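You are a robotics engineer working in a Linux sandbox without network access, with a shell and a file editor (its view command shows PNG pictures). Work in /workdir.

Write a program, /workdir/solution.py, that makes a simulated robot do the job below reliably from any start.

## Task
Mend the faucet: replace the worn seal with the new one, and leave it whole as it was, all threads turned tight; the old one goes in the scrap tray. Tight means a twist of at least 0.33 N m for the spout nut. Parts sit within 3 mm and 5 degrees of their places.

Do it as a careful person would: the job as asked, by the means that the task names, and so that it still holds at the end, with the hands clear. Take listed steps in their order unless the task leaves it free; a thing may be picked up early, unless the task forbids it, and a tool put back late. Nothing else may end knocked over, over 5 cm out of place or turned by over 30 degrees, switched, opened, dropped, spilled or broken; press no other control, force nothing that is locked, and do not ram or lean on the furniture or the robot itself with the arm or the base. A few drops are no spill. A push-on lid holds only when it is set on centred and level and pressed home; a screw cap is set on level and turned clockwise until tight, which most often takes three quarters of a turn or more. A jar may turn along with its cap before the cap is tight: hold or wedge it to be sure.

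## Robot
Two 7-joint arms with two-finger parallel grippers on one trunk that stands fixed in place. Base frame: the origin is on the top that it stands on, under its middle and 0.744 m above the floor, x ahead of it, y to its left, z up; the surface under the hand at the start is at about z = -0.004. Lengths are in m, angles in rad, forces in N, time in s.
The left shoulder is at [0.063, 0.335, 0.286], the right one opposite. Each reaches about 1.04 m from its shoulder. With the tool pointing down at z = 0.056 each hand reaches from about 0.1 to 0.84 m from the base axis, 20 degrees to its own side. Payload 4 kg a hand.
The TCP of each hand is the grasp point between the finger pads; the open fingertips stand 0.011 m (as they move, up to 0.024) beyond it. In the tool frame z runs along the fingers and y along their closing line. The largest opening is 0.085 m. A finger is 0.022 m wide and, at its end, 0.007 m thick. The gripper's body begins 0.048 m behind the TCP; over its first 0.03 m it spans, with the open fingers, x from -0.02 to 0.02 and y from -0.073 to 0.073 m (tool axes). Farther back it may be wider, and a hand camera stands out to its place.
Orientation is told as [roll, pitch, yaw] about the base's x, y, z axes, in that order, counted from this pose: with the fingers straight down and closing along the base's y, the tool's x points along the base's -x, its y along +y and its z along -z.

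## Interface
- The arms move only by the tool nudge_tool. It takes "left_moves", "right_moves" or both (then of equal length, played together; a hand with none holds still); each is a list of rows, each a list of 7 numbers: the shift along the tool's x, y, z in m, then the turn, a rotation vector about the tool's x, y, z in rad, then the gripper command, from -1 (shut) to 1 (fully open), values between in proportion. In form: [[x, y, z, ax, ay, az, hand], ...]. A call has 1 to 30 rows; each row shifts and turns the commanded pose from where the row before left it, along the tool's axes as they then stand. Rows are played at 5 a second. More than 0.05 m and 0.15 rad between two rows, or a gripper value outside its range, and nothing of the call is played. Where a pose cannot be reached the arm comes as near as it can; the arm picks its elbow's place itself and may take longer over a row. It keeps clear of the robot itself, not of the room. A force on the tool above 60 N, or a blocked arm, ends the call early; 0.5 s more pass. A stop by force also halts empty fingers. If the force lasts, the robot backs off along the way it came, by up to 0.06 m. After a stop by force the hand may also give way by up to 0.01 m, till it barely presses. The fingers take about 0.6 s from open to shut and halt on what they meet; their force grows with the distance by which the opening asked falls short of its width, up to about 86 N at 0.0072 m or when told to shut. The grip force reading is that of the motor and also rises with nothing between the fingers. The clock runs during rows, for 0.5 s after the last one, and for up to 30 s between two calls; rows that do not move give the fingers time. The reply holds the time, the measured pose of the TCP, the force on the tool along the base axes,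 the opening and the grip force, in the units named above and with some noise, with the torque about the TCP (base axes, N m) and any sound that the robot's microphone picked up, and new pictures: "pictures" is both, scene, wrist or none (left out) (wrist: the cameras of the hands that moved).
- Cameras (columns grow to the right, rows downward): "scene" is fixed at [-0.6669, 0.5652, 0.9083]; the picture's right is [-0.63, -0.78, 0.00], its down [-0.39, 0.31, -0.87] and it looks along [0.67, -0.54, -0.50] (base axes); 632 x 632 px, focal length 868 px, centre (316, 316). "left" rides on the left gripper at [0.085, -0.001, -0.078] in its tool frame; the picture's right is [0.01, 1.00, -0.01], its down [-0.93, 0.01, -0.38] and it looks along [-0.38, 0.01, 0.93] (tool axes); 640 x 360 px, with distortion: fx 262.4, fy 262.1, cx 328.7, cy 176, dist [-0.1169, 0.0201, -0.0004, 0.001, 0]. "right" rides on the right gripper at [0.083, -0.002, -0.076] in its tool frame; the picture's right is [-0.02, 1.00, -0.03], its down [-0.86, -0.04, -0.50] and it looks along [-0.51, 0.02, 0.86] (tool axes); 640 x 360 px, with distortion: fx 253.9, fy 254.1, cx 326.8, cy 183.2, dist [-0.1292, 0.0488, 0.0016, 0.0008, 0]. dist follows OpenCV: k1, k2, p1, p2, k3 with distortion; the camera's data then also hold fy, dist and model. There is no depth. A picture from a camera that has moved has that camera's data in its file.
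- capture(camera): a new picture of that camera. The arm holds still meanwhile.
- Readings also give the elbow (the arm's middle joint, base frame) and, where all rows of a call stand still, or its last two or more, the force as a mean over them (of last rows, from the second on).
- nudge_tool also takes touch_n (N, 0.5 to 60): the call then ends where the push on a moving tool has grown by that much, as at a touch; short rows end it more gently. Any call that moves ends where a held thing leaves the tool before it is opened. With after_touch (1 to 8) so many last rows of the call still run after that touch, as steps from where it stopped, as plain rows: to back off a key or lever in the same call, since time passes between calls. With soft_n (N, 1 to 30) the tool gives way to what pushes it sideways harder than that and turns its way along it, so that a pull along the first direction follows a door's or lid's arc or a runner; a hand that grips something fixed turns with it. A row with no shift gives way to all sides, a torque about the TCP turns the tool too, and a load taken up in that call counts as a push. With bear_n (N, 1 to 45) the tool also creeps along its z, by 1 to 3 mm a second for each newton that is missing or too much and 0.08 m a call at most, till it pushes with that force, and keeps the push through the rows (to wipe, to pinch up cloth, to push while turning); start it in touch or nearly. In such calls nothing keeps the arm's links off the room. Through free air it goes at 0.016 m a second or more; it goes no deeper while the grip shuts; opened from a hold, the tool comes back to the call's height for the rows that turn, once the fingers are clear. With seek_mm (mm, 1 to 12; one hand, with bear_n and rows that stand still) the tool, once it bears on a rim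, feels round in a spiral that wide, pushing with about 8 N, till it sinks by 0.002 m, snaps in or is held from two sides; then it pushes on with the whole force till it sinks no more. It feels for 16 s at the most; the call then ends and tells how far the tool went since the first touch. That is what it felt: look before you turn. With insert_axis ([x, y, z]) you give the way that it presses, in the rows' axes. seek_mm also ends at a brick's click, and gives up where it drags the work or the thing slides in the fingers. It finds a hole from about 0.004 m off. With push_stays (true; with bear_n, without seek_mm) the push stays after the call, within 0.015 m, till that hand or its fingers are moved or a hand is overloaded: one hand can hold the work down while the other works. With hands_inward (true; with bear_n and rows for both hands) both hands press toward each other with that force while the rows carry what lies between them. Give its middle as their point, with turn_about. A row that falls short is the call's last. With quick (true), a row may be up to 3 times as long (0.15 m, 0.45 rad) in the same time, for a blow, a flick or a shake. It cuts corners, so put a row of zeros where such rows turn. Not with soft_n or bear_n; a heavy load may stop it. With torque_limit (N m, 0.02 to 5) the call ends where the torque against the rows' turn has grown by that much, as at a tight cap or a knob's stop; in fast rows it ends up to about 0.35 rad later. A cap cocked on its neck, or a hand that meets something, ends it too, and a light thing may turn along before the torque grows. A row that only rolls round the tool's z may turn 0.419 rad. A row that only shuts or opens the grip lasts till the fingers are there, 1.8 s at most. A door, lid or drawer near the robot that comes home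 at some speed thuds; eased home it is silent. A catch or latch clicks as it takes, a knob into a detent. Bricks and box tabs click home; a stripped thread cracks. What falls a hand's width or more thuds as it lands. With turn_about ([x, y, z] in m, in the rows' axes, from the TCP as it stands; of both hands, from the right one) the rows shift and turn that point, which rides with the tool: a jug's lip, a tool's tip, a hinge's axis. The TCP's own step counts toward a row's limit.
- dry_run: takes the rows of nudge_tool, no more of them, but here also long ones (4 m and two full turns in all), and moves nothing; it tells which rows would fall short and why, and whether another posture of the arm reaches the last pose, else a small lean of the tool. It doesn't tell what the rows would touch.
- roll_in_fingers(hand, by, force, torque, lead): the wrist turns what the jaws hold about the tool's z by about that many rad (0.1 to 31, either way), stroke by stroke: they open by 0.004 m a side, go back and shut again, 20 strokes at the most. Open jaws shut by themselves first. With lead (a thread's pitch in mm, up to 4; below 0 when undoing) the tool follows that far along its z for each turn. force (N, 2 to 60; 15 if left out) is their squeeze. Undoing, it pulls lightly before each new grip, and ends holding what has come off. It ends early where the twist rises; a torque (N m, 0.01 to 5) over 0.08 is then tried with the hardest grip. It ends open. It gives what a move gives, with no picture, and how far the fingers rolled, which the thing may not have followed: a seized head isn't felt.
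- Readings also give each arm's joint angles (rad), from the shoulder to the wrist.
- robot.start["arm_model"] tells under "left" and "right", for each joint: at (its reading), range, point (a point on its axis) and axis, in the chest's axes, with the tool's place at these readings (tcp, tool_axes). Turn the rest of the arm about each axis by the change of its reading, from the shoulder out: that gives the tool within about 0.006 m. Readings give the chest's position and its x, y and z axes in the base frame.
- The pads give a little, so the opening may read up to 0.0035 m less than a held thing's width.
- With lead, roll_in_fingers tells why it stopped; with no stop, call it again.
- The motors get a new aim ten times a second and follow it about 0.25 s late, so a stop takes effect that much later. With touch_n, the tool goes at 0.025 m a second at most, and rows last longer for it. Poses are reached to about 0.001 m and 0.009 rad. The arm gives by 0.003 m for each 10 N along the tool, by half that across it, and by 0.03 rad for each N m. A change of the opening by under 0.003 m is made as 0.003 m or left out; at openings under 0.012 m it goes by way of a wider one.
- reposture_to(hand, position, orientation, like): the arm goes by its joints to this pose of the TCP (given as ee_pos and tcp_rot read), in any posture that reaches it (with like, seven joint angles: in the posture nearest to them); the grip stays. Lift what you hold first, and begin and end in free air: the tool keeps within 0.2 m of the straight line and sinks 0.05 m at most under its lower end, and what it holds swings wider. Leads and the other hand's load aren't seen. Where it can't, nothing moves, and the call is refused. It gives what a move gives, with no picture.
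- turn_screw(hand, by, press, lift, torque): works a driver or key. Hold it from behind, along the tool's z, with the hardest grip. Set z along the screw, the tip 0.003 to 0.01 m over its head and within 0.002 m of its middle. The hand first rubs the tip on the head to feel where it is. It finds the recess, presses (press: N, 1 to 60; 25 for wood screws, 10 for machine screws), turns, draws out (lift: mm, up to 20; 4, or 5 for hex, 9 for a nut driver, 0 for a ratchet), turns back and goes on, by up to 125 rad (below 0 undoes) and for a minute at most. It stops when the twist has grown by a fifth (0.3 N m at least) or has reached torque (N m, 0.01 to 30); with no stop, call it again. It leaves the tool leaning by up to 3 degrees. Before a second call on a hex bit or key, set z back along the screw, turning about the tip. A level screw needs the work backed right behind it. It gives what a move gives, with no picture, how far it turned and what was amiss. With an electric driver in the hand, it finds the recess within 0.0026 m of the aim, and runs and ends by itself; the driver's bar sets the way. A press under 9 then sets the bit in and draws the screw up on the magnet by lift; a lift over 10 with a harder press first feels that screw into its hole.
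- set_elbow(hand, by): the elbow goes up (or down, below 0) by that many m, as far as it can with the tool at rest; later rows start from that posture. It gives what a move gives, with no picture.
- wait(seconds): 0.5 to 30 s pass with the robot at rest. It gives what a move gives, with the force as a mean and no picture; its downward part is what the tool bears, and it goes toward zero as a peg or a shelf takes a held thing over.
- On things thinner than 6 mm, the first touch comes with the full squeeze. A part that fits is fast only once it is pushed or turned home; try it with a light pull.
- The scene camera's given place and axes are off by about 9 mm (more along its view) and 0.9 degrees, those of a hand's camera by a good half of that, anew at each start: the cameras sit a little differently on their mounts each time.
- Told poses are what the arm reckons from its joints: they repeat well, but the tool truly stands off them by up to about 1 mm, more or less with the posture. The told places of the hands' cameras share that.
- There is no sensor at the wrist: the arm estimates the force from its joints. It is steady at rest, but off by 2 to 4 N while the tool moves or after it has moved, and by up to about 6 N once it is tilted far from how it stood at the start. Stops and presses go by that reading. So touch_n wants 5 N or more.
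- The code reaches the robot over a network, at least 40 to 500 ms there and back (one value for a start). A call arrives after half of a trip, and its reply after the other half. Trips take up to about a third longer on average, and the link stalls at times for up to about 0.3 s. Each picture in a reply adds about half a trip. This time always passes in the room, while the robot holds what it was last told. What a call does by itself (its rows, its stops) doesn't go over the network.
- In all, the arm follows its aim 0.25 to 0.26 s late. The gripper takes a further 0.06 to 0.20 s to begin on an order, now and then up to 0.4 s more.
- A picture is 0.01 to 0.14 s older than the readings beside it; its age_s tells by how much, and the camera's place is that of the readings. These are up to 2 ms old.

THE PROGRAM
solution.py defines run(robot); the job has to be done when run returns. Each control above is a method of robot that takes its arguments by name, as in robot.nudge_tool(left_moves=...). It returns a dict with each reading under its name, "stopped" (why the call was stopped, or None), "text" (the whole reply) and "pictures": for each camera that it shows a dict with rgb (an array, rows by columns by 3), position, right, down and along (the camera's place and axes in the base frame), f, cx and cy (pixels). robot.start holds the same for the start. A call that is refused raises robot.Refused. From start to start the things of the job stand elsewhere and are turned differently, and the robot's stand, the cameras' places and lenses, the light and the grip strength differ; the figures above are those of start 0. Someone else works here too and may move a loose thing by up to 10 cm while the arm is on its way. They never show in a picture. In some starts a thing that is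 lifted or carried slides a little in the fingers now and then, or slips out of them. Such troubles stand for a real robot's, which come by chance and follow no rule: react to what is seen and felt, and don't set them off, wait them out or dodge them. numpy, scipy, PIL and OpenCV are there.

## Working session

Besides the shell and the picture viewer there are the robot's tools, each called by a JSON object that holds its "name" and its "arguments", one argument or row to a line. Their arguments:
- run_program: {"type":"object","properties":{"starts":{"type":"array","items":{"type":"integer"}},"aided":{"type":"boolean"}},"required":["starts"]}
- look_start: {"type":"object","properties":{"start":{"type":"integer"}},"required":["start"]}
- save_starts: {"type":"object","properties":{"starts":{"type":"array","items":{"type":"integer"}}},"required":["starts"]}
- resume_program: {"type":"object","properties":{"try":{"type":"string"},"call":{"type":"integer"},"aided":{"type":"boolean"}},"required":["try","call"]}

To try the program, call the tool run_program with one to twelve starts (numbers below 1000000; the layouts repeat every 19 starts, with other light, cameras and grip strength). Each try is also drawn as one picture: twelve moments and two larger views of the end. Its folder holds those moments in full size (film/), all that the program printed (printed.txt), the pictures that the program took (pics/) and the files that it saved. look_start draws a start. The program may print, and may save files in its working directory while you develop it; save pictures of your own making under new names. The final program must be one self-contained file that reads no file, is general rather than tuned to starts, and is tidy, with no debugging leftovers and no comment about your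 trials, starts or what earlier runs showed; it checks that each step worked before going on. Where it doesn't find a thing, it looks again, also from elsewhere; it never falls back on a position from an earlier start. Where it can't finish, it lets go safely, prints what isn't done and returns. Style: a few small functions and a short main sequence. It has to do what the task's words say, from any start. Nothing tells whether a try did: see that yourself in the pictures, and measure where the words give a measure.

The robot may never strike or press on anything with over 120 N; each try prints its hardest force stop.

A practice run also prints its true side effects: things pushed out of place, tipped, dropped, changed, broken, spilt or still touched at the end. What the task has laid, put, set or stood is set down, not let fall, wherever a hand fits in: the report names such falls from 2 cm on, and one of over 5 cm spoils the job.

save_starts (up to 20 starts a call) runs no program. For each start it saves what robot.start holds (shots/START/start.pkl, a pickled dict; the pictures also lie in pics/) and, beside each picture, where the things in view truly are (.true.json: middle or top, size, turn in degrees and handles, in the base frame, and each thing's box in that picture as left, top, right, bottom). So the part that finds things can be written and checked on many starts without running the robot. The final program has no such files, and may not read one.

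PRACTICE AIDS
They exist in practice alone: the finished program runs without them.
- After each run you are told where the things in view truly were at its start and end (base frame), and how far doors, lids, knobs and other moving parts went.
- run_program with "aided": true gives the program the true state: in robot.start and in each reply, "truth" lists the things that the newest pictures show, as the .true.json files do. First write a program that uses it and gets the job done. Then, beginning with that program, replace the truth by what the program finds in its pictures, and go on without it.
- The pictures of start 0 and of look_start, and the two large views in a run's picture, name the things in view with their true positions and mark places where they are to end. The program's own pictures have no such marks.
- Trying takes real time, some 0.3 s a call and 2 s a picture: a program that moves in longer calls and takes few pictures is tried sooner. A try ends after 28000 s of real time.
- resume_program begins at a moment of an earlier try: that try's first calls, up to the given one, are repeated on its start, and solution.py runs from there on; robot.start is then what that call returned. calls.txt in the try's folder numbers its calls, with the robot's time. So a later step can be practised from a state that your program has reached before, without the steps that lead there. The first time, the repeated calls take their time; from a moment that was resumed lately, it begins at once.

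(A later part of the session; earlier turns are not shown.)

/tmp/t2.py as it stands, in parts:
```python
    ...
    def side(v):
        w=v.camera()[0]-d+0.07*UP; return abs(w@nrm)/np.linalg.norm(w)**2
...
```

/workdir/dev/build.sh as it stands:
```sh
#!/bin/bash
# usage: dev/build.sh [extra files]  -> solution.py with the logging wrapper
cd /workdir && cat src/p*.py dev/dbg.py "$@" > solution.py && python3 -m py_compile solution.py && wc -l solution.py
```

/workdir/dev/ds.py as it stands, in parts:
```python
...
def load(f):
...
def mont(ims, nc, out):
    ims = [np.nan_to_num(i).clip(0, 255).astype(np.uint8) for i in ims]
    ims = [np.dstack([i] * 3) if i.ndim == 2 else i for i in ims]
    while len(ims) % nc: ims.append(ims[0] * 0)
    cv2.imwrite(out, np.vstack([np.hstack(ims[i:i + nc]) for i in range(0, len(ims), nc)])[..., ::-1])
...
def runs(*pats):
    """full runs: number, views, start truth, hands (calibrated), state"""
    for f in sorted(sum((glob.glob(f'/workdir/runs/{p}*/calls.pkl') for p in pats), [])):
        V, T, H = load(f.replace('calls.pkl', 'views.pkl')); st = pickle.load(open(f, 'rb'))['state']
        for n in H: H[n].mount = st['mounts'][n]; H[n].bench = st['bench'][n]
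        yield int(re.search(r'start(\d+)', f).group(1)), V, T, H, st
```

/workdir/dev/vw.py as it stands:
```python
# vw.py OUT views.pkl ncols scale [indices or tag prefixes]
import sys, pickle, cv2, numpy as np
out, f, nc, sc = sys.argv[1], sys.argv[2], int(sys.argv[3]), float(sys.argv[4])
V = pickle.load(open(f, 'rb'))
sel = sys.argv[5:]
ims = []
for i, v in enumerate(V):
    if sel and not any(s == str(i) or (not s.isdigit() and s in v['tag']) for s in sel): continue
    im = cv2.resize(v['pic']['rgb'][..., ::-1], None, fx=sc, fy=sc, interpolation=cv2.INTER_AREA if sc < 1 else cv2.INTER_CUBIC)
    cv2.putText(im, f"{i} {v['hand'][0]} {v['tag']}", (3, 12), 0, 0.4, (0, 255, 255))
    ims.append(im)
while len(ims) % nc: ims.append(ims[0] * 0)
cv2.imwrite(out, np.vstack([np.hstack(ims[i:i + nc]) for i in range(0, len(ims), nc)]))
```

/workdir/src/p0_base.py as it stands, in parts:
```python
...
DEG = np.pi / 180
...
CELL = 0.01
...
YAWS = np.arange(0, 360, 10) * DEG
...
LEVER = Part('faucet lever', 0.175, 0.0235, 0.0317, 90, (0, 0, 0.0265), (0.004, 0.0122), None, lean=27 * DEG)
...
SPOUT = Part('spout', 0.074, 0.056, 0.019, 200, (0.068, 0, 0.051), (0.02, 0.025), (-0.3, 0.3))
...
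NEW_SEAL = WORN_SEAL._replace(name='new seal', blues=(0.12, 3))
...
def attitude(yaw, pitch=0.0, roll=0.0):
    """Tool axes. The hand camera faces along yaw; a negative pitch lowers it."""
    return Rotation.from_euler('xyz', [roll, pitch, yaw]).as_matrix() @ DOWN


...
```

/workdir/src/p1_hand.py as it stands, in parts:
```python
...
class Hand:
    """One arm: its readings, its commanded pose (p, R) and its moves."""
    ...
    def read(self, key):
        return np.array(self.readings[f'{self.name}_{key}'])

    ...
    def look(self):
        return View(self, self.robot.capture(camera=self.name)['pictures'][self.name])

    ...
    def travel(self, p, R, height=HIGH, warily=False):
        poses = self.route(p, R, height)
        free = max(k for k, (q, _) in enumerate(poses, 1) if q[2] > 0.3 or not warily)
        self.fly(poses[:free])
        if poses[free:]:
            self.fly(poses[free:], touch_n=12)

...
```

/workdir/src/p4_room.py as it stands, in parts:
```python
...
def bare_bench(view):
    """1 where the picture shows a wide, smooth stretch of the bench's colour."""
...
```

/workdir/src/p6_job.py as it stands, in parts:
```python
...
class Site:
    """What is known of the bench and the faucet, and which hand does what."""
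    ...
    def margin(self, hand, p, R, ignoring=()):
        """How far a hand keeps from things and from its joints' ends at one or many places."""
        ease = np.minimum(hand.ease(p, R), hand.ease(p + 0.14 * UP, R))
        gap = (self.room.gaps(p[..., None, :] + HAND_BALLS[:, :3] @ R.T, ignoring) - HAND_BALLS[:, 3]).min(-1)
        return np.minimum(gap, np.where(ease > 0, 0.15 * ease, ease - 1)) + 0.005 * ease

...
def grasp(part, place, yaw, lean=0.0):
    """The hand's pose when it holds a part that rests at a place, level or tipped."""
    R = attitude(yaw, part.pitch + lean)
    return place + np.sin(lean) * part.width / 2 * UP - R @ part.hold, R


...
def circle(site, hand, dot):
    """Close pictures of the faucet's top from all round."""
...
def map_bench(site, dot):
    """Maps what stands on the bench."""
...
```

```bash
cd /workdir && for r in 027_start126 027_start129 027_start118 027_start115; do echo == $r; grep -h "lift_off/line:\(lever\|dome\)" runs/$r/log.txt | cut -c1-230; done; grep -l "blocked" runs/*/log.txt; grep -h "blocked" runs/*/log.txt | cut -c1-260; ls runs/027_start115 runs/027_start115/film
```

```text
== 027_start126
54 t=133.2 pull_off/lift_off/line:lever r p=[280.1 220.7 182.0] a=[13 0 -0] e=[0.6 -0.5 -23.8] er=[-6 4 -5] F=[5 3 -24] Tz=0.09 g=29.6/14.6 ff=70.7   
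55 t=134.2 pull_off/lift_off/line:lever r p=[276.9 227.1 234.9] a=[13 -1 1] e=[-2.5 5.9 25.0] er=[29 -8 0] F=[-0 0 10] Tz=0.05 g=29.6/14.6 ff=71.1   {'heard': 'pop'}
56 t=135.1 pull_off/lift_off/line:lever r p=[280.1 219.4 209.9] a=[14 0 0] e=[0.6 -1.9 0.0] er=[-2 0 2] F=[1 -1 1] Tz=0.23 g=29.6/14.6 ff=70.6   
67 t=161.4 pull_off/lift_off/line:dome r p=[279.6 220.3 160.3] a=[20 0 -0] e=[0.2 -0.8 -23.4] er=[-6 5 -1] F=[4 5 -26] Tz=0.00 g=46.0/31.2 ff=70.6   
68 t=163.5 pull_off/lift_off/line:dome r p=[280.2 220.6 160.1] a=[20 2 -0] e=[0.9 -0.6 -47.2] er=[-16 33 -5] F=[0 -3 2] Tz=-0.04 g=46.0/31.2 ff=70.9  STOP stopped in row 5 (right hand): the arm was blocked; the commanded pose is n
== 027_start129
52 t=146.3 pull_off/lift_off/line:lever r p=[305.9 -147.0 222.4] a=[1 0 0] e=[-0.6 -0.3 -0.1] er=[4 2 4] F=[-0 2 -1] Tz=-0.09 g=31.6/16.2 ff=59.9   {'heard': 'pop'}
53 t=147.4 pull_off/lift_off/line:lever r p=[307.0 -146.9 229.1] a=[1 0 0] e=[0.5 -0.2 0.3] er=[3 1 4] F=[-2 1 -1] Tz=-0.06 g=31.6/16.2 ff=59.5   
54 t=148.6 pull_off/lift_off/line:lever r p=[307.0 -146.9 229.2] a=[1 0 0] e=[0.5 -0.2 0.4] er=[3 1 3] F=[-2 1 -1] Tz=-0.07 g=31.6/16.2 ff=59.5   
85 t=249.9 pull_off/lift_off/line:dome r p=[307.3 -146.1 199.1] a=[-0 0 -0] e=[0.6 0.5 0.3] er=[-2 -0 -3] F=[-0 1 -0] Tz=-0.10 g=49.7/34.1 ff=59.7   {'heard': 'pop'}
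86 t=251.7 pull_off/lift_off/line:dome r p=[306.9 -146.2 227.2] a=[-0 0 -0] e=[0.2 0.4 0.9] er=[-1 -0 -3] F=[-2 0 -1] Tz=-0.20 g=49.7/34.1 ff=59.4   
87 t=252.9 pull_off/lift_off/line:dome r p=[306.7 -146.2 226.8] a=[-0 0 -0] e=[0.1 0.4 0.5] er=[-1 -0 -3] F=[-2 0 -1] Tz=-0.20 g=49.7/34.1 ff=59.6   
== 027_start118
53 t=123.5 pull_off/lift_off/line:lever r p=[266.1 -162.5 205.2] a=[-10 0 -0] e=[0.3 0.4 -0.0] er=[-1 2 -2] F=[-1 0 -3] Tz=-0.27 g=29.7/9.3 ff=46.8   {'heard': 'pop'}
54 t=124.3 pull_off/lift_off/line:lever r p=[265.6 -162.9 209.4] a=[-10 0 -0] e=[-0.2 0.1 0.3] er=[-1 -0 -2] F=[0 -2 -4] Tz=-0.23 g=29.7/9.3 ff=47.1   
55 t=125.1 pull_off/lift_off/line:lever r p=[265.4 -162.9 209.1] a=[-10 0 -0] e=[-0.4 0.1 0.0] er=[-1 2 -2] F=[0 -2 -4] Tz=-0.22 g=29.7/9.3 ff=47.0   
87 t=225.6 pull_off/lift_off/line:dome r p=[265.5 -162.8 183.2] a=[0 -0 0] e=[-0.4 0.3 0.0] er=[3 -4 0] F=[-0 -2 -3] Tz=-0.25 g=45.5/25.8 ff=46.7   {'heard': 'pop'}
88 t=227.0 pull_off/lift_off/line:dome r p=[266.2 -163.0 206.6] a=[0 -0 0] e=[0.2 0.1 -0.1] er=[1 -4 0] F=[-0 -1 -2] Tz=-0.25 g=45.5/25.8 ff=46.1   
89 t=227.8 pull_off/lift_off/line:dome r p=[266.0 -163.2 206.8] a=[0 -0 0] e=[0.1 -0.1 0.1] er=[0 -3 0] F=[-1 -2 -2] Tz=-0.27 g=45.5/25.8 ff=46.8   
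== 027_start115
54 t=145.4 pull_off/lift_off/line:lever r p=[315.1 109.8 213.3] a=[-42 -0 0] e=[-0.3 -0.1 0.6] er=[0 -2 3] F=[0 -1 -0] Tz=0.08 g=29.9/20.1 ff=84.6   {'heard': 'pop'}
55 t=146.4 pull_off/lift_off/line:lever r p=[315.6 109.6 217.4] a=[-42 -0 0] e=[0.1 -0.2 0.1] er=[-1 -1 3] F=[0 -1 -0] Tz=-0.01 g=29.9/20.1 ff=84.7   
56 t=147.4 pull_off/lift_off/line:lever r p=[315.4 109.6 217.2] a=[-42 -0 0] e=[-0.0 -0.2 -0.1] er=[-1 -1 3] F=[0 -2 -0] Tz=-0.02 g=29.9/20.1 ff=84.3   
runs/027_start126/log.txt
68 t=163.5 pull_off/lift_off/line:dome r p=[280.2 220.6 160.1] a=[20 2 -0] e=[0.9 -0.6 -47.2] er=[-16 33 -5] F=[0 -3 2] Tz=-0.04 g=46.0/31.2 ff=70.9  STOP stopped in row 5 (right hand): the arm was blocked; the commanded pose is now the measured one {'stops so
runs/027_start115:
calls.pkl
calls.txt
film
film.png
log.txt
pics
printed.txt
solution.py
views.pkl

runs/027_start115/film:
00_0s.png
01_45s.png
02_65s.png
03_99s.png
04_128s.png
05_164s.png
06_204s.png
07_263s.png
08_309s.png
09_383s.png
10_452s.png
11_561s.png
```

```bash
cd /workdir && head -14 runs/027_start115/log.txt | cut -c1-200; tail -1 runs/027_start115/log.txt | cut -c1-300; python3 - <<'E'
import pickle
d=pickle.load(open('/workdir/runs/027_start126/calls.pkl','rb'))
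for c in d['calls']:
    if c['n'] in (54,55,67,68): print(c['n'], c['kw'], c['reply']['text'][:900], '\n')
E
```

```text
        * new seal [441 56 1] yaw -137.0 tilt 0
        * spout [374 148 102] yaw 33.0 tilt 2
        * slip ring [316 110 124] yaw -131.0 tilt 2
        * spout nut [315 110 136] yaw -57.0 tilt 0
        * trim dome [315 110 151] yaw -132.0 tilt 0
        * faucet lever [339 88 181] yaw -132.0 tilt 0
        * worn seal [315 110 62] yaw -132.0 tilt 1
        * leaflet [490 -110 135] yaw -131.0 tilt 0
        * scrap tray [241 -111 9] yaw -146.0 tilt 0
1 t=1.9 survey/jaws r p=[359.0 -111.2 386.8] a=[0 0 0] e=[-0.1 0.2 -0.1] er=[0 0 0] F=[0 -0 -0] Tz=0.00 g=0.0/0.0 ff=76.2   
2 t=3.5 survey/jaws r p=[359.0 -111.2 386.7] a=[0 0 0] e=[-0.1 0.2 -0.2] er=[0 0 0] F=[-0 -0 -0] Tz=0.01 g=20.1/20.0 ff=0.0   
3 t=15.0 survey/unwind r p=[360.1 -480.4 450.1] a=[90 10 -0] e=[1.0 -369.0 63.2] er=[-134 134 1567] F=[-0 -1 0] Tz=-0.10 g=20.1/20.0 ff=0.2   
4 survey/look pic 2
5 t=17.6 survey/jaws l p=[337.4 166.2 452.9] a=[-0 0 0] e=[0.0 0.0 -0.1] er=[0 0 0] F=[0 0 0] Tz=0.01 g=0.0/0.0 ff=68.4   
state {'foot': array([ 0.315,  0.11 , -0.004]), 'scale': np.float64(0.9512036735020928), 'yaws': {'faucet lever': np.float64(5.550147021341968), 'spout': np.float64(0.5803219762881145)}, 'mounts': {'right': array([-0.003, -0.004,  0.011, -0.008,  0.015,  0.001]), 'left': array([ 0.006, -0.002,  0.00
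54 {'right_moves': [[0.0, -0.0, -0.004, 0.0, 0.0, 0.0, -0.6555], [0.0, -0.0, -0.004, 0.0, 0.0, 0.0, -0.6555], [0.0, -0.0, -0.004, 0.0, 0.0, 0.0, -0.6555], [0.0, -0.0, -0.004, 0.0, 0.0, 0.0, -0.6555], [0.0, -0.0, -0.004, 0.0, 0.0, 0.0, -0.6555], [0.0, -0.0, -0.004, 0.0, 0.0, 0.0, -0.6555]]} t: 133.2
left_ee_pos: [0.3601, 0.48, 0.4502]
left_tcp_rot: [0.003, 0.173, -1.576]
left_force: [1.2, 0.8, -4.2]
left_ft_torque: [-0.07, 0.17, -0.17]
left_finger_gap: 0.02
left_finger_force: 0.0
left_joint angles: [-0.037, 0.0, 0.283, 1.415, 0.164, 1.667, -1.225]
left_elbow: [0.0619, 0.3359, 0.707]
right_ee_pos: [0.2801, 0.2207, 0.182]
right_tcp_rot: [-0.005, 0.005, 0.23]
right_force: [4.7, 3.0, -23.6]
right_ft_torque: [0.55, -0.28, 0.09]
right_finger_gap: 0.0296
right_finger_force: 70.7
right_joint angles: [0.867, 0.897, -0.761, 1.079, 0.579, 1.372, 1.836]
right_elbow: [0.2759, -0.0859, 0.5521]
right joints allow a turn about the tool's z of: [5.585, -1.396]
chest position: [0.0001, -0.0, 0.2859]
chest axes: [[1.0, 0.0, -0.0002], [0.0, 1.0, -0.0002], [0.0002, 0.0002, 1.0]] 

55 {'right_moves': [[0.0001, 0.0001, -0.0056, 0.0, 0.0, 0.0, -0.6555], [0.0001, 0.0001, -0.0056, 0.0, 0.0, 0.0, -0.6555]]} t: 134.2
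left_ee_pos: [0.3599, 0.4798, 0.4506]
left_tcp_rot: [0.003, 0.173, -1.576]
left_force: [1.0, 1.1, -4.3]
left_ft_torque: [-0.11, 0.19, -0.24]
left_finger_gap: 0.02
left_finger_force: 0.1
left_joint angles: [-0.037, 0.0, 0.281, 1.415, 0.164, 1.667, -1.225]
left_elbow: [0.0619, 0.3359, 0.707]
right_ee_pos: [0.2769, 0.2271, 0.2349]
right_tcp_rot: [0.026, -0.014, 0.234]
right_force: [-0.2, 0.4, 10.3]
right_ft_torque: [-0.11, -0.02, 0.05]
right_finger_gap: 0.0296
right_finger_force: 71.1
right_joint angles: [0.881, 0.843, -0.777, 1.004, 0.559, 1.452, 1.859]
right_elbow: [0.263, -0.095, 0.569]
right joints allow a turn about the tool's z of: [5.585, -1.396]
chest position: [-0.0001, -0.0001, 0.2859]
chest axes: [[1.0, 0.0, 0.0003], [0.0, 1.0, 0.0002], [-0.0003, -0.0002, 1.0]]
heard: pop 

67 {'right_moves': [[-0.0, 0.0, -0.004, 0.0, 0.0, 0.0, -0.265], [-0.0, 0.0, -0.004, 0.0, 0.0, 0.0, -0.265], [-0.0, 0.0, -0.004, 0.0, 0.0, 0.0, -0.265], [-0.0, 0.0, -0.004, 0.0, 0.0, 0.0, -0.265], [-0.0, 0.0, -0.004, 0.0, 0.0, 0.0, -0.265], [-0.0, 0.0, -0.004, 0.0, 0.0, 0.0, -0.265]]} t: 161.4
left_ee_pos: [0.3601, 0.48, 0.4502]
left_tcp_rot: [0.003, 0.173, -1.576]
left_force: [1.1, 2.0, -3.5]
left_ft_torque: [-0.29, 0.24, -0.21]
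left_finger_gap: 0.02
left_finger_force: 0.1
left_joint angles: [-0.037, 0.0, 0.281, 1.415, 0.164, 1.667, -1.225]
left_elbow: [0.0619, 0.3359, 0.707]
right_ee_pos: [0.2796, 0.2203, 0.1603]
right_tcp_rot: [-0.004, 0.006, 0.348]
right_force: [4.3, 4.8, -26.0]
right_ft_torque: [0.52, -0.24, 0.0]
right_finger_gap: 0.046
right_finger_force: 70.6
right_joint angles: [0.848, 0.929, -0.798, 1.117, 0.628, 1.333, 1.918]
right_elbow: [0.286, -0.0839, 0.541]
right joints allow a turn about the tool's z of: [5.76, -1.222]
chest position: [0.0001, 0.0001, 0.2859]
chest axes: [[1.0, 0.0, -0.0002], [0.0, 1.0, -0.0002], [0.0002, 0.0002, 1.0]] 

68 {'right_moves': [[-0.0, 0.0001, -0.0061, 0.0, 0.0, 0.0, -0.265], [-0.0, 0.0, -0.0062, 0.0, 0.0, 0.0, -0.265], [-0.0, 0.0001, -0.0061, 0.0, 0.0, 0.0, -0.265], [-0.0, 0.0, -0.0061, 0.0, 0.0, 0.0, -0.265], [-0.0, 0.0001, -0.0061, 0.0, 0.0, 0.0, -0.265]]} t: 163.5
left_ee_pos: [0.36, 0.4799, 0.4503]
left_tcp_rot: [0.003, 0.173, -1.576]
left_force: [1.3, 1.8, -3.3]
left_ft_torque: [-0.25, 0.28, -0.18]
left_finger_gap: 0.02
left_finger_force: 0.1
left_joint angles: [-0.037, 0.0, 0.281, 1.415, 0.164, 1.667, -1.225]
left_elbow: [0.0619, 0.3359, 0.707]
right_ee_pos: [0.2802, 0.2206, 0.1601]
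right_tcp_rot: [-0.004, 0.037, 0.344]
right_force: [0.0, -2.9, 1.5]
right_ft_torque: [0.03, 0.03, -0.04]
right_finger_gap: 0.046
right_finger_force: 70.9
right_joint angles: [0.84, 0.951, -0.819, 1.082, 0.621, 1.367, 1.932]
right_elbow: [0.2922, -0.0819, 0.5342]
right joints allow a turn about the tool's z of: [5.76, -1.222]
chest position: [0.0, -0.0, 0.2859]
chest axes: [[1.0, 0.0, 0.0], [0.0, 1.0, 0.0], [0.0, 0.0, 1.0]]
stops so far: 1
stopped in row 5 (right hand): the arm was blocked; the commanded pose is now the measured one 
```

```bash
cd /workdir && grep -A4 "^68 " runs/027_start126/log.txt | cut -c1-150; cat dev/e14.py | head -40; python3 - <<'E'
import json,glob,numpy as np
for k in range(19):
    for f in glob.glob(f'/workdir/shots/{k}/pics/*scene*.true.json'):
        T=json.load(open(f)); T=T if isinstance(T,list) else T.get('things',T)
        D={t['name']:t for t in T if 'centre' in t}
        if 'trim dome' not in D: print(k,list(D)); continue
        c=np.array(D['trim dome']['centre']); 
        sp=np.array(D['spout']['centre'])-c if 'spout' in D else c*0
        print(k, c.round(3), 'spout dir %.0f'%np.degrees(np.arctan2(sp[1],sp[0])), 'dl %.2f dr %.2f'%(np.hypot(c[0]-.06,c[1]-.33),np.hypot(c[0]-.06,c[1]+.33)))
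E
```

```text
68 t=163.5 pull_off/lift_off/line:dome r p=[280.2 220.6 160.1] a=[20 2 -0] e=[0.9 -0.6 -47.2] er=[-16 33 -5] F=[0 -3 2] Tz=-0.04 g=46.0/31.2 ff=70.9  
        * trim dome [280 221 145] yaw -77.0 tilt 0 in r [-0.5 0.5 15.1]
69 t=164.8 give_up/jaws r p=[280.2 220.6 160.1] a=[20 2 -0] e=[0.0 0.0 0.0] er=[0 0 0] F=[1 -0 0] Tz=0.00 g=58.5/58.0 ff=0.1   {'stops so far': 1}
70 t=166.2 give_up/rise_clear/line r p=[280.2 220.0 240.7] a=[20 2 -0] e=[0.0 -0.6 0.7] er=[0 0 0] F=[0 -1 -1] Tz=0.04 g=58.5/58.0 ff=0.0   {'stops so
71 t=172.8 give_up/travel r p=[451.1 -284.5 427.1] a=[173 0 0] e=[0.0 0.4 -0.1] er=[0 0 -1] F=[1 -0 -1] Tz=0.08 g=58.5/58.0 ff=0.1 q=[-0.0 0.2 -0.2 1.
def sweep(hand, step, n, limit):
    out = []
    for _ in range(n):
        turn_nut(hand, step)
        tz = float(hand.read('ft_torque')[2]); h = SPY.last.get('heard')
        out.append(f"{tz*100:.0f}@{SPY.T['spout nut']['yaw']:.0f}" + (f'<{h}>' if h else ''))
        if abs(tz) > limit: break
    SPY.log('SWEEP', step, ' '.join(out), 'spout', SPY.T['spout']['yaw'], 'ring', SPY.T['slip ring']['yaw'], SPY.T['spout nut']['foot_top_z'], SPY.T['slip ring']['foot_top_z'])
def experiment(robot):
    site = Site(robot)
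    survey(site)
    map_bench(site, find_faucet(site))
    hand = site.hand
    for part in LEVER, DOME:
        pull_off(site, hand, part)
        lay_aside(site, hand, part)
    site.yaws[NUT] = full_stroke(site).mean() + 1.2
    straddle(site, hand, NUT, over_faucet(site, hand, NUT), 0.012)
    hand.jaws(site.scale * NUT.width - 0.007)
    sweep(hand, -0.025, 20, 1.6)
    sweep(hand, 0.04, 100, 0.7)
    sweep(hand, -0.025, 24, 1.6)
    sweep(hand, 0.04, 40, 1.5)
    sweep(hand, -0.025, 36, 1.9)
0 [0.371 0.01  0.159] spout dir 85 dl 0.45 dr 0.46
1 [0.315 0.11  0.151] spout dir 33 dl 0.34 dr 0.51
2 [ 0.3   -0.014  0.156] spout dir 70 dl 0.42 dr 0.40
3 [0.344 0.163 0.151] spout dir 61 dl 0.33 dr 0.57
4 [ 0.266 -0.163  0.144] spout dir 66 dl 0.53 dr 0.27
5 [0.319 0.106 0.147] spout dir 85 dl 0.34 dr 0.51
6 [ 0.294 -0.115  0.156] spout dir 67 dl 0.50 dr 0.32
7 [ 0.351 -0.001  0.16 ] spout dir 60 dl 0.44 dr 0.44
8 [0.341 0.054 0.153] spout dir 88 dl 0.39 dr 0.48
9 [0.275 0.15  0.155] spout dir 74 dl 0.28 dr 0.53
10 [ 0.53  -0.081  0.154] spout dir -24 dl 0.62 dr 0.53
11 [0.359 0.158 0.148] spout dir 72 dl 0.34 dr 0.57
12 [0.28  0.221 0.145] spout dir 88 dl 0.25 dr 0.59
13 [0.308 0.117 0.154] spout dir 60 dl 0.33 dr 0.51
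14 [0.285 0.14  0.162] spout dir 70 dl 0.29 dr 0.52
15 [ 0.307 -0.147  0.161] spout dir 76 dl 0.54 dr 0.31
16 [ 0.519 -0.059  0.161] spout dir -18 dl 0.60 dr 0.53
17 [0.329 0.132 0.146] spout dir 72 dl 0.33 dr 0.53
18 [0.275 0.01  0.145] spout dir 60 dl 0.39 dr 0.40
```

View /workdir/runs/027_start115/film/06_204s.png

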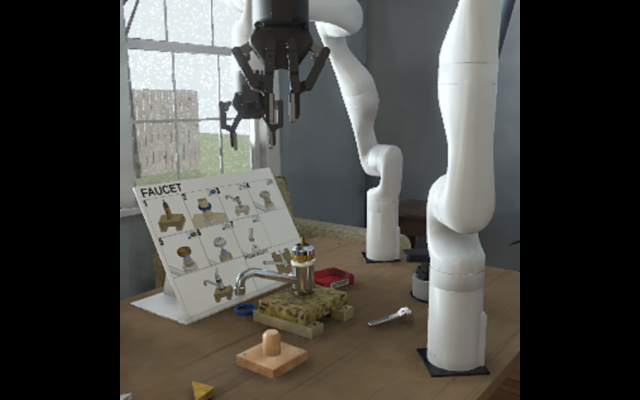

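```bash
cd /workdir && cat dev/ds.py; python3 dev/vw.py v/a.png runs/027_start115/views.pkl 2 1 20 21 22 23; grep -h "roomiest\|sink:seal" runs/027_start115/log.txt | cut -c1-170 | tail -28; cat runs/027_start115/printed.txt | tail -5
```

```text
import pickle, glob, types, sys, re
import numpy as np
np.set_printoptions(precision=3, suppress=True, linewidth=200)
for f in sorted(glob.glob('/workdir/src/p*.py')): exec(compile(open(f).read(), f, 'exec'))
def fake(name, pose=None, q=None):
    rd = {name + '_ee_pos': [0.3, 0, 0.4], name + '_tcp_rot': [0, 0, 0], name + '_joint angles': [0] * 7, name + '_finger_gap': 0.085}
    return Hand(None, name, rd)
def load(f):
    raw = pickle.load(open(f, 'rb'))
    H = {n: fake(n) for n in ('left', 'right')}
    V = []; T = {}
    for r in raw:
        h = H[r['hand']]
        h.readings[h.name + '_ee_pos'] = r['pose'][0]; h.readings[h.name + '_tcp_rot'] = angles(r['pose'][1])[::-1]
        h.readings[h.name + '_finger_gap'] = r.get('gap', 0.085)
        v = View(h, r['pic']); v.tag = r['tag']; v.raw = r; v.pose = r['pose']; v.truth = {t['name']: t for t in r['truth'] or []}
        V.append(v)
        for t in r['truth'] or []: T.setdefault(t['name'] + ('' if 'centre' in t else ' top'), t)
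    return V, T, H
def surveys(*pats):
    for f in sorted(sum((glob.glob(f'/workdir/runs/{p}*/views.pkl') for p in pats or ['01[56]']), [])):
        n = int(re.search(r'start(\d+)', f).group(1))
        if n != 72: yield (n, *load(f))
def mont(ims, nc, out):
    ims = [np.nan_to_num(i).clip(0, 255).astype(np.uint8) for i in ims]
    ims = [np.dstack([i] * 3) if i.ndim == 2 else i for i in ims]
    while len(ims) % nc: ims.append(ims[0] * 0)
    cv2.imwrite(out, np.vstack([np.hstack(ims[i:i + nc]) for i in range(0, len(ims), nc)])[..., ::-1])
def label(im, s):
    im = np.ascontiguousarray(np.nan_to_num(im).clip(0, 255).astype(np.uint8)); cv2.putText(im, str(s), (2, 11), 0, 0.4, (255, 255, 0)); return im
def facts(T):
    c = np.array(T['worn seal']['centre']); z0 = T['leaflet']['foot_top_z'][0]
    s = (T['faucet lever']['foot_top_z'][1] - z0) / 0.216
    return at_height(c, z0 + 0.2015 * s), z0, s

def runs(*pats):
    """full runs: number, views, start truth, hands (calibrated), state"""
    for f in sorted(sum((glob.glob(f'/workdir/runs/{p}*/calls.pkl') for p in pats), [])):
        V, T, H = load(f.replace('calls.pkl', 'views.pkl')); st = pickle.load(open(f, 'rb'))['state']
        for n in H: H[n].mount = st['mounts'][n]; H[n].bench = st['bench'][n]
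        yield int(re.search(r'start(\d+)', f).group(1)), V, T, H, st
   roomiest [437 56 19] [0 -19 0] margin -0.007 ease 0.31
69 t=185.6 lay_out/pick_up/straddle/sink:seal r p=[436.4 59.1 47.3] a=[0 -18 1] e=[-0.9 2.5 27.9] er=[18 23 7] F=[1 1 -2] Tz=-0.15 g=71.2/71.4 ff=0.1  STOP stopped in row
70 t=187.2 lay_out/pick_up/straddle/sink:seal r p=[435.6 59.8 46.2] a=[0 -18 2] e=[-1.7 3.3 26.9] er=[27 32 14] F=[0 -0 -0] Tz=-0.10 g=71.2/71.4 ff=0.0  STOP stopped in r
71 t=188.8 lay_out/pick_up/straddle/sink:seal r p=[435.6 60.7 45.3] a=[0 -17 2] e=[-1.7 4.2 25.9] er=[30 37 12] F=[-0 -0 1] Tz=0.11 g=71.2/71.4 ff=0.1  STOP stopped in ro
   roomiest [438 56 19] [0 -19 0] margin -0.006 ease 0.31
91 t=240.8 lay_out/pick_up/straddle/sink:seal r p=[435.9 58.9 48.4] a=[0 -19 1] e=[-1.0 2.6 29.1] er=[16 15 8] F=[-1 -2 -1] Tz=-0.01 g=71.2/71.4 ff=0.1  STOP stopped in r
92 t=242.2 lay_out/pick_up/straddle/sink:seal r p=[435.7 57.7 47.6] a=[0 -18 1] e=[-1.2 1.4 28.2] er=[18 19 9] F=[0 -0 -0] Tz=0.05 g=71.2/71.4 ff=0.1  STOP stopped in row
93 t=243.6 lay_out/pick_up/straddle/sink:seal r p=[436.1 58.2 47.6] a=[-0 -18 1] e=[-0.8 1.9 28.3] er=[19 18 4] F=[1 -2 0] Tz=0.31 g=71.2/71.4 ff=0.1  STOP stopped in row
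   roomiest [438 56 19] [0 -19 0] margin -0.006 ease 0.31
113 t=295.0 lay_out/pick_up/straddle/sink:seal r p=[435.5 58.1 48.3] a=[-0 -19 1] e=[-1.7 1.9 28.9] er=[19 14 4] F=[2 -1 1] Tz=0.00 g=71.2/71.4 ff=0.0  STOP stopped in ro
114 t=296.5 lay_out/pick_up/straddle/sink:seal r p=[435.9 57.5 48.4] a=[0 -19 1] e=[-1.4 1.3 29.0] er=[17 13 6] F=[-1 0 1] Tz=-0.06 g=71.2/71.4 ff=0.1  STOP stopped in ro
115 t=298.0 lay_out/pick_up/straddle/sink:seal r p=[435.8 57.4 48.9] a=[-0 -19 1] e=[-1.4 1.1 29.6] er=[14 9 5] F=[-1 0 2] Tz=-0.03 g=71.2/71.4 ff=0.7  STOP stopped in ro
   roomiest [438 57 19] [0 -19 0] margin -0.008 ease 0.31
135 t=349.1 lay_out/pick_up/straddle/sink:seal r p=[436.8 56.6 48.3] a=[0 -19 1] e=[-0.6 0.4 29.0] er=[11 14 7] F=[1 2 0] Tz=0.00 g=71.2/71.4 ff=0.1  STOP stopped in row 
136 t=350.6 lay_out/pick_up/straddle/sink:seal r p=[437.0 57.5 49.1] a=[-0 -19 1] e=[-0.4 1.3 29.7] er=[17 7 2] F=[1 0 -0] Tz=0.11 g=71.2/71.4 ff=0.0  STOP stopped in row
137 t=351.9 lay_out/pick_up/straddle/sink:seal r p=[437.7 56.4 48.9] a=[0 -19 1] e=[0.3 0.2 29.6] er=[13 9 6] F=[2 -1 -1] Tz=0.17 g=71.2/71.4 ff=0.1  STOP stopped in row 
   roomiest [438 56 19] [0 -19 0] margin -0.006 ease 0.31
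157 t=403.6 lay_out/pick_up/straddle/sink:seal r p=[435.5 59.0 47.7] a=[0 -18 1] e=[-1.6 2.9 28.4] er=[16 22 7] F=[0 -0 -0] Tz=0.03 g=71.2/71.4 ff=0.2  STOP stopped in ro
158 t=405.1 lay_out/pick_up/straddle/sink:seal r p=[435.5 59.3 46.6] a=[0 -18 1] e=[-1.6 3.2 27.3] er=[23 28 14] F=[3 -1 1] Tz=0.13 g=71.2/71.4 ff=0.0  STOP stopped in ro
159 t=406.7 lay_out/pick_up/straddle/sink:seal r p=[434.4 61.7 44.6] a=[0 -17 2] e=[-2.7 5.6 25.3] er=[41 40 20] F=[1 0 -1] Tz=0.02 g=71.2/71.4 ff=0.0  STOP stopped in ro
   roomiest [438 57 19] [0 -19 0] margin -0.008 ease 0.31
179 t=458.3 lay_out/pick_up/straddle/sink:seal r p=[433.6 60.8 46.4] a=[0 -18 2] e=[-2.9 3.6 27.1] er=[25 27 14] F=[0 -2 1] Tz=0.11 g=71.2/71.4 ff=0.0  STOP stopped in ro
180 t=459.8 lay_out/pick_up/straddle/sink:seal r p=[433.6 60.4 46.7] a=[0 -18 2] e=[-3.0 3.2 27.4] er=[28 22 11] F=[2 -1 0] Tz=0.14 g=71.2/71.4 ff=0.1  STOP stopped in ro
181 t=461.3 lay_out/pick_up/straddle/sink:seal r p=[434.2 60.0 46.0] a=[0 -18 2] e=[-2.4 2.8 26.6] er=[30 25 11] F=[2 -2 -0] Tz=0.06 g=71.2/71.4 ff=0.1  STOP stopped in r
   roomiest [438 56 19] [0 -19 0] margin -0.006 ease 0.31
201 t=512.9 lay_out/pick_up/straddle/sink:seal r p=[435.9 58.1 48.2] a=[0 -19 1] e=[-1.2 1.9 28.9] er=[15 17 12] F=[0 -1 0] Tz=0.05 g=71.2/71.4 ff=0.0  STOP stopped in ro
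202 t=514.4 lay_out/pick_up/straddle/sink:seal r p=[436.2 58.1 48.4] a=[0 -19 1] e=[-0.9 1.8 29.0] er=[16 16 5] F=[1 0 1] Tz=-0.23 g=71.2/71.4 ff=0.1  STOP stopped in row
203 t=515.9 lay_out/pick_up/straddle/sink:seal r p=[436.3 57.9 47.9] a=[-0 -18 1] e=[-0.8 1.6 28.6] er=[20 18 6] F=[1 -2 0] Tz=0.08 g=71.2/71.4 ff=0.1  STOP stopped in ro
[160] astray new seal: the new seal is not in the fingers
[182] astray new seal: the new seal is not in the fingers
[204] astray new seal: the new seal is not in the fingers
The faucet is not mended: the new seal has gone astray. Parts that are off it: new seal, faucet lever.
t=560.9 lever 277/52d dome 0 nut 0 ring 0 spout 0/0d seal 150
```

View /workdir/v/a.png

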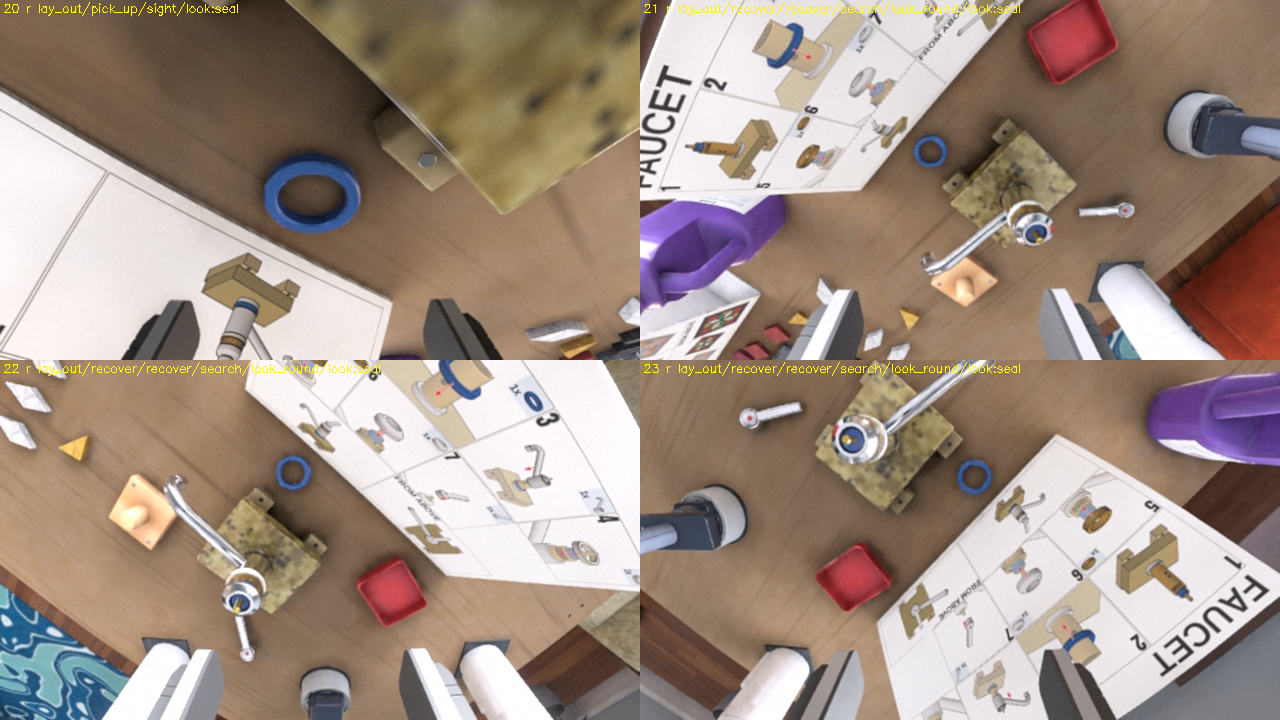

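```bash
cd /workdir && cat > dev/t10.py <<'E'
exec(open('/workdir/dev/ds.py').read())
def mksite(V,H,st):
    site=Site.__new__(Site); site.hands=[H['right'],H['left']]
    site.hand=H[st['work']]; site.helper=[h for h in site.hands if h is not site.hand][0]
    site.views=[v for v in V if v.tag.startswith(('start','survey','find_faucet'))]
    site.places={}; site.facing=st['yaws']['faucet lever']; site.yaws={LEVER:site.facing,SPOUT:st['yaws']['spout']}
    site.scale=st['scale']; map_bench(site,st['foot']); return site
if __name__=='__main__':
  for n,V,T,H,st in runs(sys.argv[1]):
    site=mksite(V,H,st); room=site.room
    h=room.bulk.sum(2)
    im=cv2.applyColorMap((h*8).astype(np.uint8),cv2.COLORMAP_JET)[...,::-1].copy()
    im=cv2.resize(im,None,fx=5,fy=5,interpolation=cv2.INTER_NEAREST)
    p=site.places['new seal'][0]; ij=((p-room.cells[0,0,0])/CELL*5+2).astype(int); cv2.circle(im,(int(ij[1]),int(ij[0])),13,(255,255,255))
    mont([im[::-1,::-1]],1,'v/a.png')
    part=NEW_SEAL
    for hand in site.hands:
      for share in (1,0.5,0,-0.5):
        hold=part._replace(pitch=share*part.pitch,hold=(share*part.hold[0],0,0.0232))
        print(hand.name,share,' '.join('%d'%max(-99,1e3*site.margin(hand,*grasp(hold,p,y),['new seal'])) for y in YAWS))
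    ims=[cv2.resize(v.rgb*(0.4+0.6*bare_bench(v)[...,None]),None,fx=.5,fy=.5) for v in site.views]
    mont(ims,4,'v/b.png')
E
python3 dev/t10.py 027_start115
```

```text
right 1 -57 -46 -49 -46 -99 -99 -45 -53 -57 -58 -60 -73 -87 -99 -99 -99 -99 -99 -91 -99 -99 -99 -99 -99 -99 -99 -99 -99 -55 -55 -52 -58 -53 -63 -69 -63
right 0.5 -50 -43 -34 -35 -99 -99 -42 -40 -56 -64 -63 -69 -73 -75 -86 -94 -90 -76 -61 -45 -43 -45 -44 -40 -39 -35 -28 -33 -45 -47 -39 -53 -42 -40 -49 -53
right 0 -43 -33 -39 -99 -99 -99 -99 -38 -35 -32 -42 -48 -47 -52 -59 -66 -64 -53 -41 -31 -36 -38 -36 -34 -36 -36 -34 -32 -23 -22 -23 -27 -24 -28 -42 -55
right -0.5 -44 -44 -44 -99 -99 -99 -99 -37 -29 -24 -28 -27 -33 -31 -30 -40 -49 -53 -50 -43 -34 -35 -43 -45 -42 -40 -56 -64 -63 -69 -73 -75 -75 -67 -62 -54
left 1 -58 -47 -48 -44 -34 -32 -42 -51 -56 -59 -61 -75 -91 -99 -99 -99 -99 -99 -90 -69 -59 -54 -46 -41 -34 -26 -36 -49 -54 -56 -54 -61 -99 -99 -72 -65
left 0.5 -51 -43 -33 -33 -41 -42 -39 -37 -54 -62 -62 -68 -73 -76 -87 -95 -91 -76 -60 -44 -41 -43 -42 -39 -38 -35 -28 -34 -47 -50 -43 -99 -99 -99 -99 -55
left 0 -44 -32 -37 -39 -37 -35 -37 -36 -35 -32 -43 -49 -48 -53 -60 -67 -65 -54 -42 -32 -37 -39 -37 -35 -37 -36 -35 -32 -23 -24 -25 -99 -99 -99 -99 -57
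left -0.5 -45 -44 -43 -45 -43 -39 -38 -35 -28 -24 -29 -29 -35 -99 -99 -99 -99 -55 -51 -43 -33 -33 -41 -42 -39 -38 -55 -64 -64 -71 -99 -99 -99 -99 -99 -99
```

View /workdir/v/a.png

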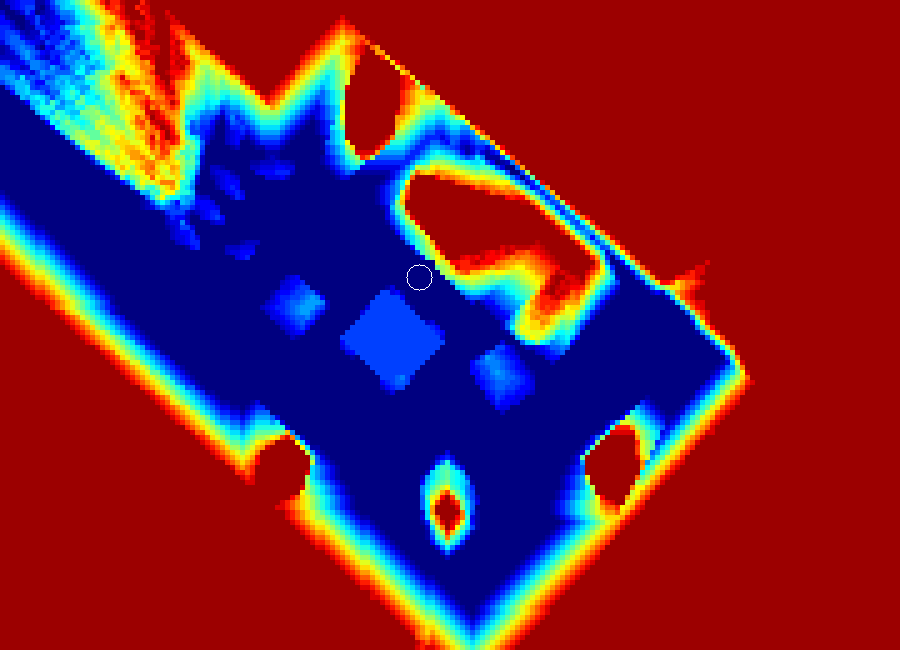

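View /workdir/v/b.png

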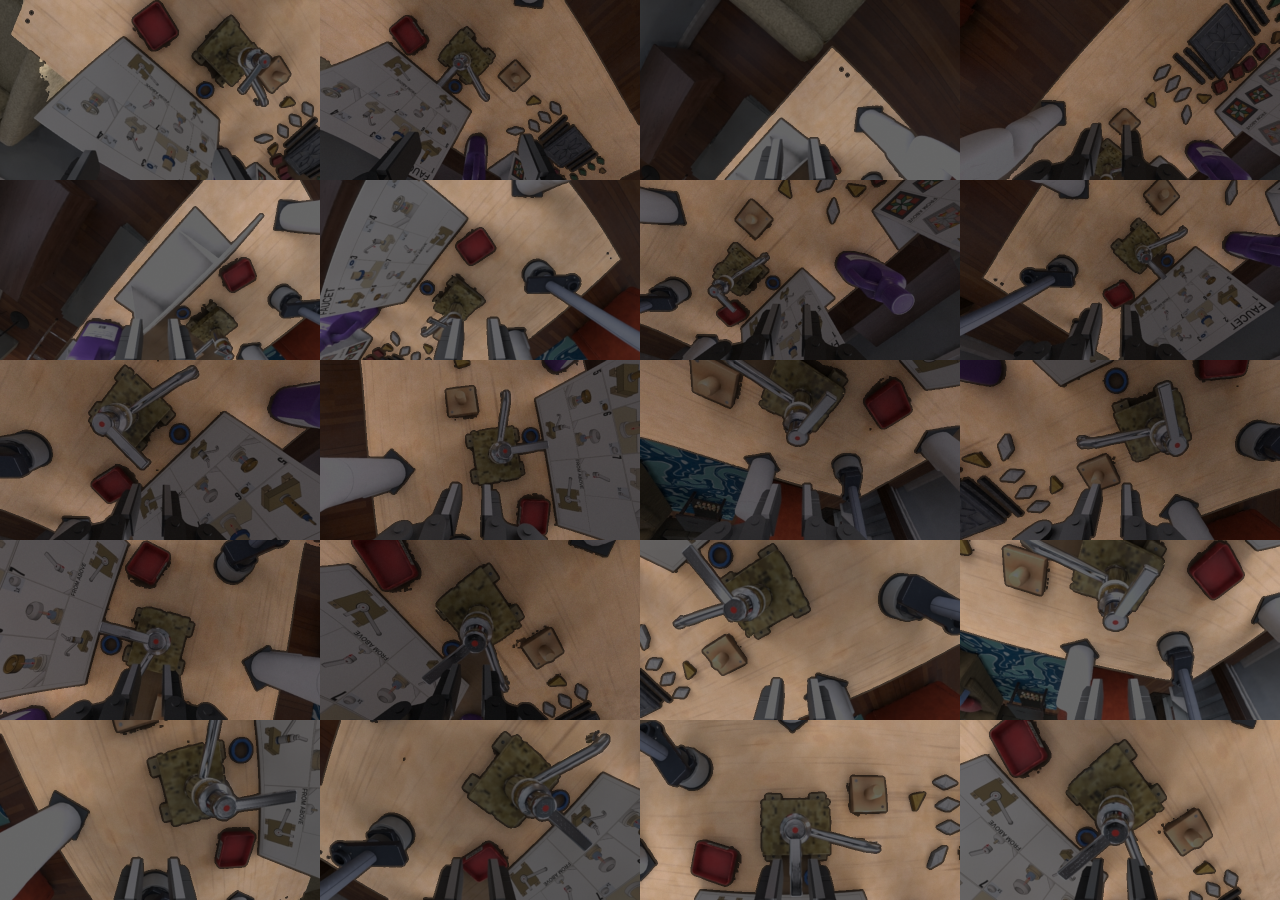

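```bash
cd /workdir && sed -i "s/    part=NEW_SEAL/    part=NEW_SEAL; room.posts.pop(LEVER.name)/" dev/t10.py && python3 dev/t10.py 027_start115; python3 - <<'E'
import json,glob,numpy as np
for k in range(19):
    for f in glob.glob(f'/workdir/shots/{k}/pics/*scene*.true.json'):
        T=json.load(open(f)); T=T if isinstance(T,list) else T.get('things',T)
        D={t['name']:t for t in T if 'centre' in t}
        for g in glob.glob(f'/workdir/shots/{k}/pics/*.true.json'):
            U=json.load(open(g)); U=U if isinstance(U,list) else U.get('things',U)
            D.update({t['name']:t for t in U if 'centre' in t})
        c=np.array(D['trim dome']['centre']); a=np.radians(D['faucet lever']['yaw']+90); M=np.array([[np.cos(a),np.sin(a),0],[-np.sin(a),np.cos(a),0]])
        print(k, 'facing %.0f'%np.degrees(a), *[f"{n}: {(M@(np.array(D[n]['centre'])-c)*1e3).round()} {(D[n]['yaw']+90-np.degrees(a)+180)%360-180:.0f}" for n in ('new seal','scrap tray','leaflet') if n in D], D['leaflet'].get('size'))
E
```

```text
right 1 -47 -46 -26 -24 -99 -99 -45 -53 -57 -58 -60 -73 -87 -99 -99 -99 -99 -99 -91 -99 -99 -99 -99 -99 -99 -99 -99 -99 -55 -55 -52 -58 -53 -63 -69 -49
right 0.5 -6 -10 -26 -35 -99 -99 -42 -40 -56 -64 -63 -69 -73 -75 -86 -94 -90 -76 -61 -45 -43 -45 -44 -40 -39 -35 -28 -33 -45 -47 -39 -53 -42 -29 -32 -22
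right 0 -27 -33 -39 -99 -99 -99 -99 -38 -35 -32 -42 -48 -47 -52 -59 -66 -64 -53 -41 -31 -36 -38 -36 -34 -36 -36 -34 -32 -23 -22 -23 -27 -24 -21 -27 -30
right -0.5 -44 -44 -44 -99 -99 -99 -99 -37 -29 -17 -28 -27 -33 -31 -26 -33 -36 -26 -19 -13 -26 -35 -43 -45 -42 -40 -56 -64 -63 -69 -73 -75 -75 -67 -62 -54
left 1 -49 -47 -26 -22 -23 -32 -42 -51 -56 -59 -61 -75 -91 -99 -99 -99 -99 -99 -90 -69 -59 -54 -46 -41 -34 -26 -36 -49 -54 -56 -54 -61 -99 -99 -72 -51
left 0.5 -7 -10 -26 -33 -41 -42 -39 -37 -54 -62 -62 -68 -73 -76 -87 -95 -91 -76 -60 -44 -41 -43 -42 -39 -38 -35 -28 -34 -47 -50 -43 -99 -99 -99 -99 -24
left 0 -28 -32 -37 -39 -37 -35 -37 -36 -35 -32 -43 -49 -48 -53 -60 -67 -65 -54 -42 -32 -37 -39 -37 -35 -37 -36 -35 -32 -23 -24 -25 -99 -99 -99 -99 -32
left -0.5 -45 -44 -43 -45 -43 -39 -38 -35 -28 -17 -29 -29 -35 -99 -99 -99 -99 -28 -20 -13 -26 -33 -41 -42 -39 -38 -55 -64 -64 -71 -99 -99 -99 -99 -99 -99
0 facing 10 new seal: [-290. -152.] 156 leaflet: [289. -85.] 3 [0.442, 0.203, 0.279]
1 facing -42 new seal: [130.  44.] -5 scrap tray: [  93. -214.] -14 leaflet: [277. -46.] 1 [0.439, 0.201, 0.277]
2 facing -5 new seal: [ 244. -333.] -114 leaflet: [226. -56.] 2 [0.425, 0.195, 0.268]
3 facing -14 new seal: [ -65. -443.] -178 scrap tray: [  25. -198.] 93 leaflet: [242. -99.] 8 [0.435, 0.199, 0.275]
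4 facing -9 leaflet: [265. -40.] -6 [0.398, 0.182, 0.251]
5 facing 10 new seal: [-293. -188.] -12 scrap tray: [  12. -142.] 92 leaflet: [241. -98.] 1 [0.419, 0.192, 0.265]
6 facing -8 new seal: [ -29. -467.] 64 leaflet: [244. -71.] 8 [0.434, 0.199, 0.274]
7 facing -15 new seal: [-252.  -58.] 93 leaflet: [ 237. -109.] -9 [0.439, 0.201, 0.277]
8 facing 14 new seal: [-141. -329.] -64 scrap tray: [  88. -198.] -6 leaflet: [ 267. -146.] -2 [0.404, 0.185, 0.255]
9 facing -1 new seal: [-197. -307.] 158 scrap tray: [  24. -129.] 89 leaflet: [259. -71.] 1 [0.431, 0.198, 0.272]
10 facing 260 new seal: [  28. -303.] -84 scrap tray: [-188. -190.] 167 leaflet: [234. -20.] -1 [0.422, 0.193, 0.266]
11 facing -3 new seal: [-277. -363.] 86 scrap tray: [  81. -203.] 0 leaflet: [ 234. -163.] 0 [0.4, 0.183, 0.252]
12 facing 14 new seal: [-151. -406.] -62 scrap tray: [  94. -193.] -9 leaflet: [ 286. -229.] 2 [0.445, 0.204, 0.281]
13 facing -14 new seal: [-135. -157.] 52 scrap tray: [  76. -237.] -4 leaflet: [ 241. -254.] -1 [0.43, 0.197, 0.272]
14 facing -5 new seal: [  76. -239.] -99 leaflet: [ 271. -230.] 4 [0.396, 0.181, 0.25]
15 facing 0 new seal: [-122. -106.] -138 scrap tray: [  68. -218.] 8 leaflet: [ 272. -109.] -2 [0.39, 0.179, 0.246]
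16 facing 266 new seal: [-239.  148.] -159 scrap tray: [  92. -212.] -3 leaflet: [282. -97.] -3 [0.396, 0.182, 0.25]
17 facing -2 new seal: [-182. -137.] 135 scrap tray: [  76. -234.] 9 leaflet: [ 268. -228.] 2 [0.448, 0.205, 0.283]
18 facing -15 new seal: [-118.  102.] 10 scrap tray: [ -11. -149.] 179 leaflet: [ 207. -108.] 3 [0.4, 0.184, 0.253]
```

```bash
cd /workdir
cat > dev/e15.py <<'E'
def experiment(robot):
    site = Site.__new__(Site); SPY.site = site
    readings = dict(robot.start)
    site.hand, site.helper = site.hands = [Hand(robot, name, readings) for name in ('right', 'left')]
    site.foot = site.scale = None; site.yaws = {}
    h = site.helper
    for p, R in [((0.25, 0.2, 0.30), attitude(-70 * DEG, -10 * DEG)), ((0.42, 0.25, 0.26), attitude(-100 * DEG, -25 * DEG)), ((0.2, 0.07, 0.2), attitude(-10 * DEG, -15 * DEG))][:2]:
        h.travel(np.array(p), R)
        h.look()
E
dev/build.sh dev/e15.py
```

```text
1202 solution.py
```

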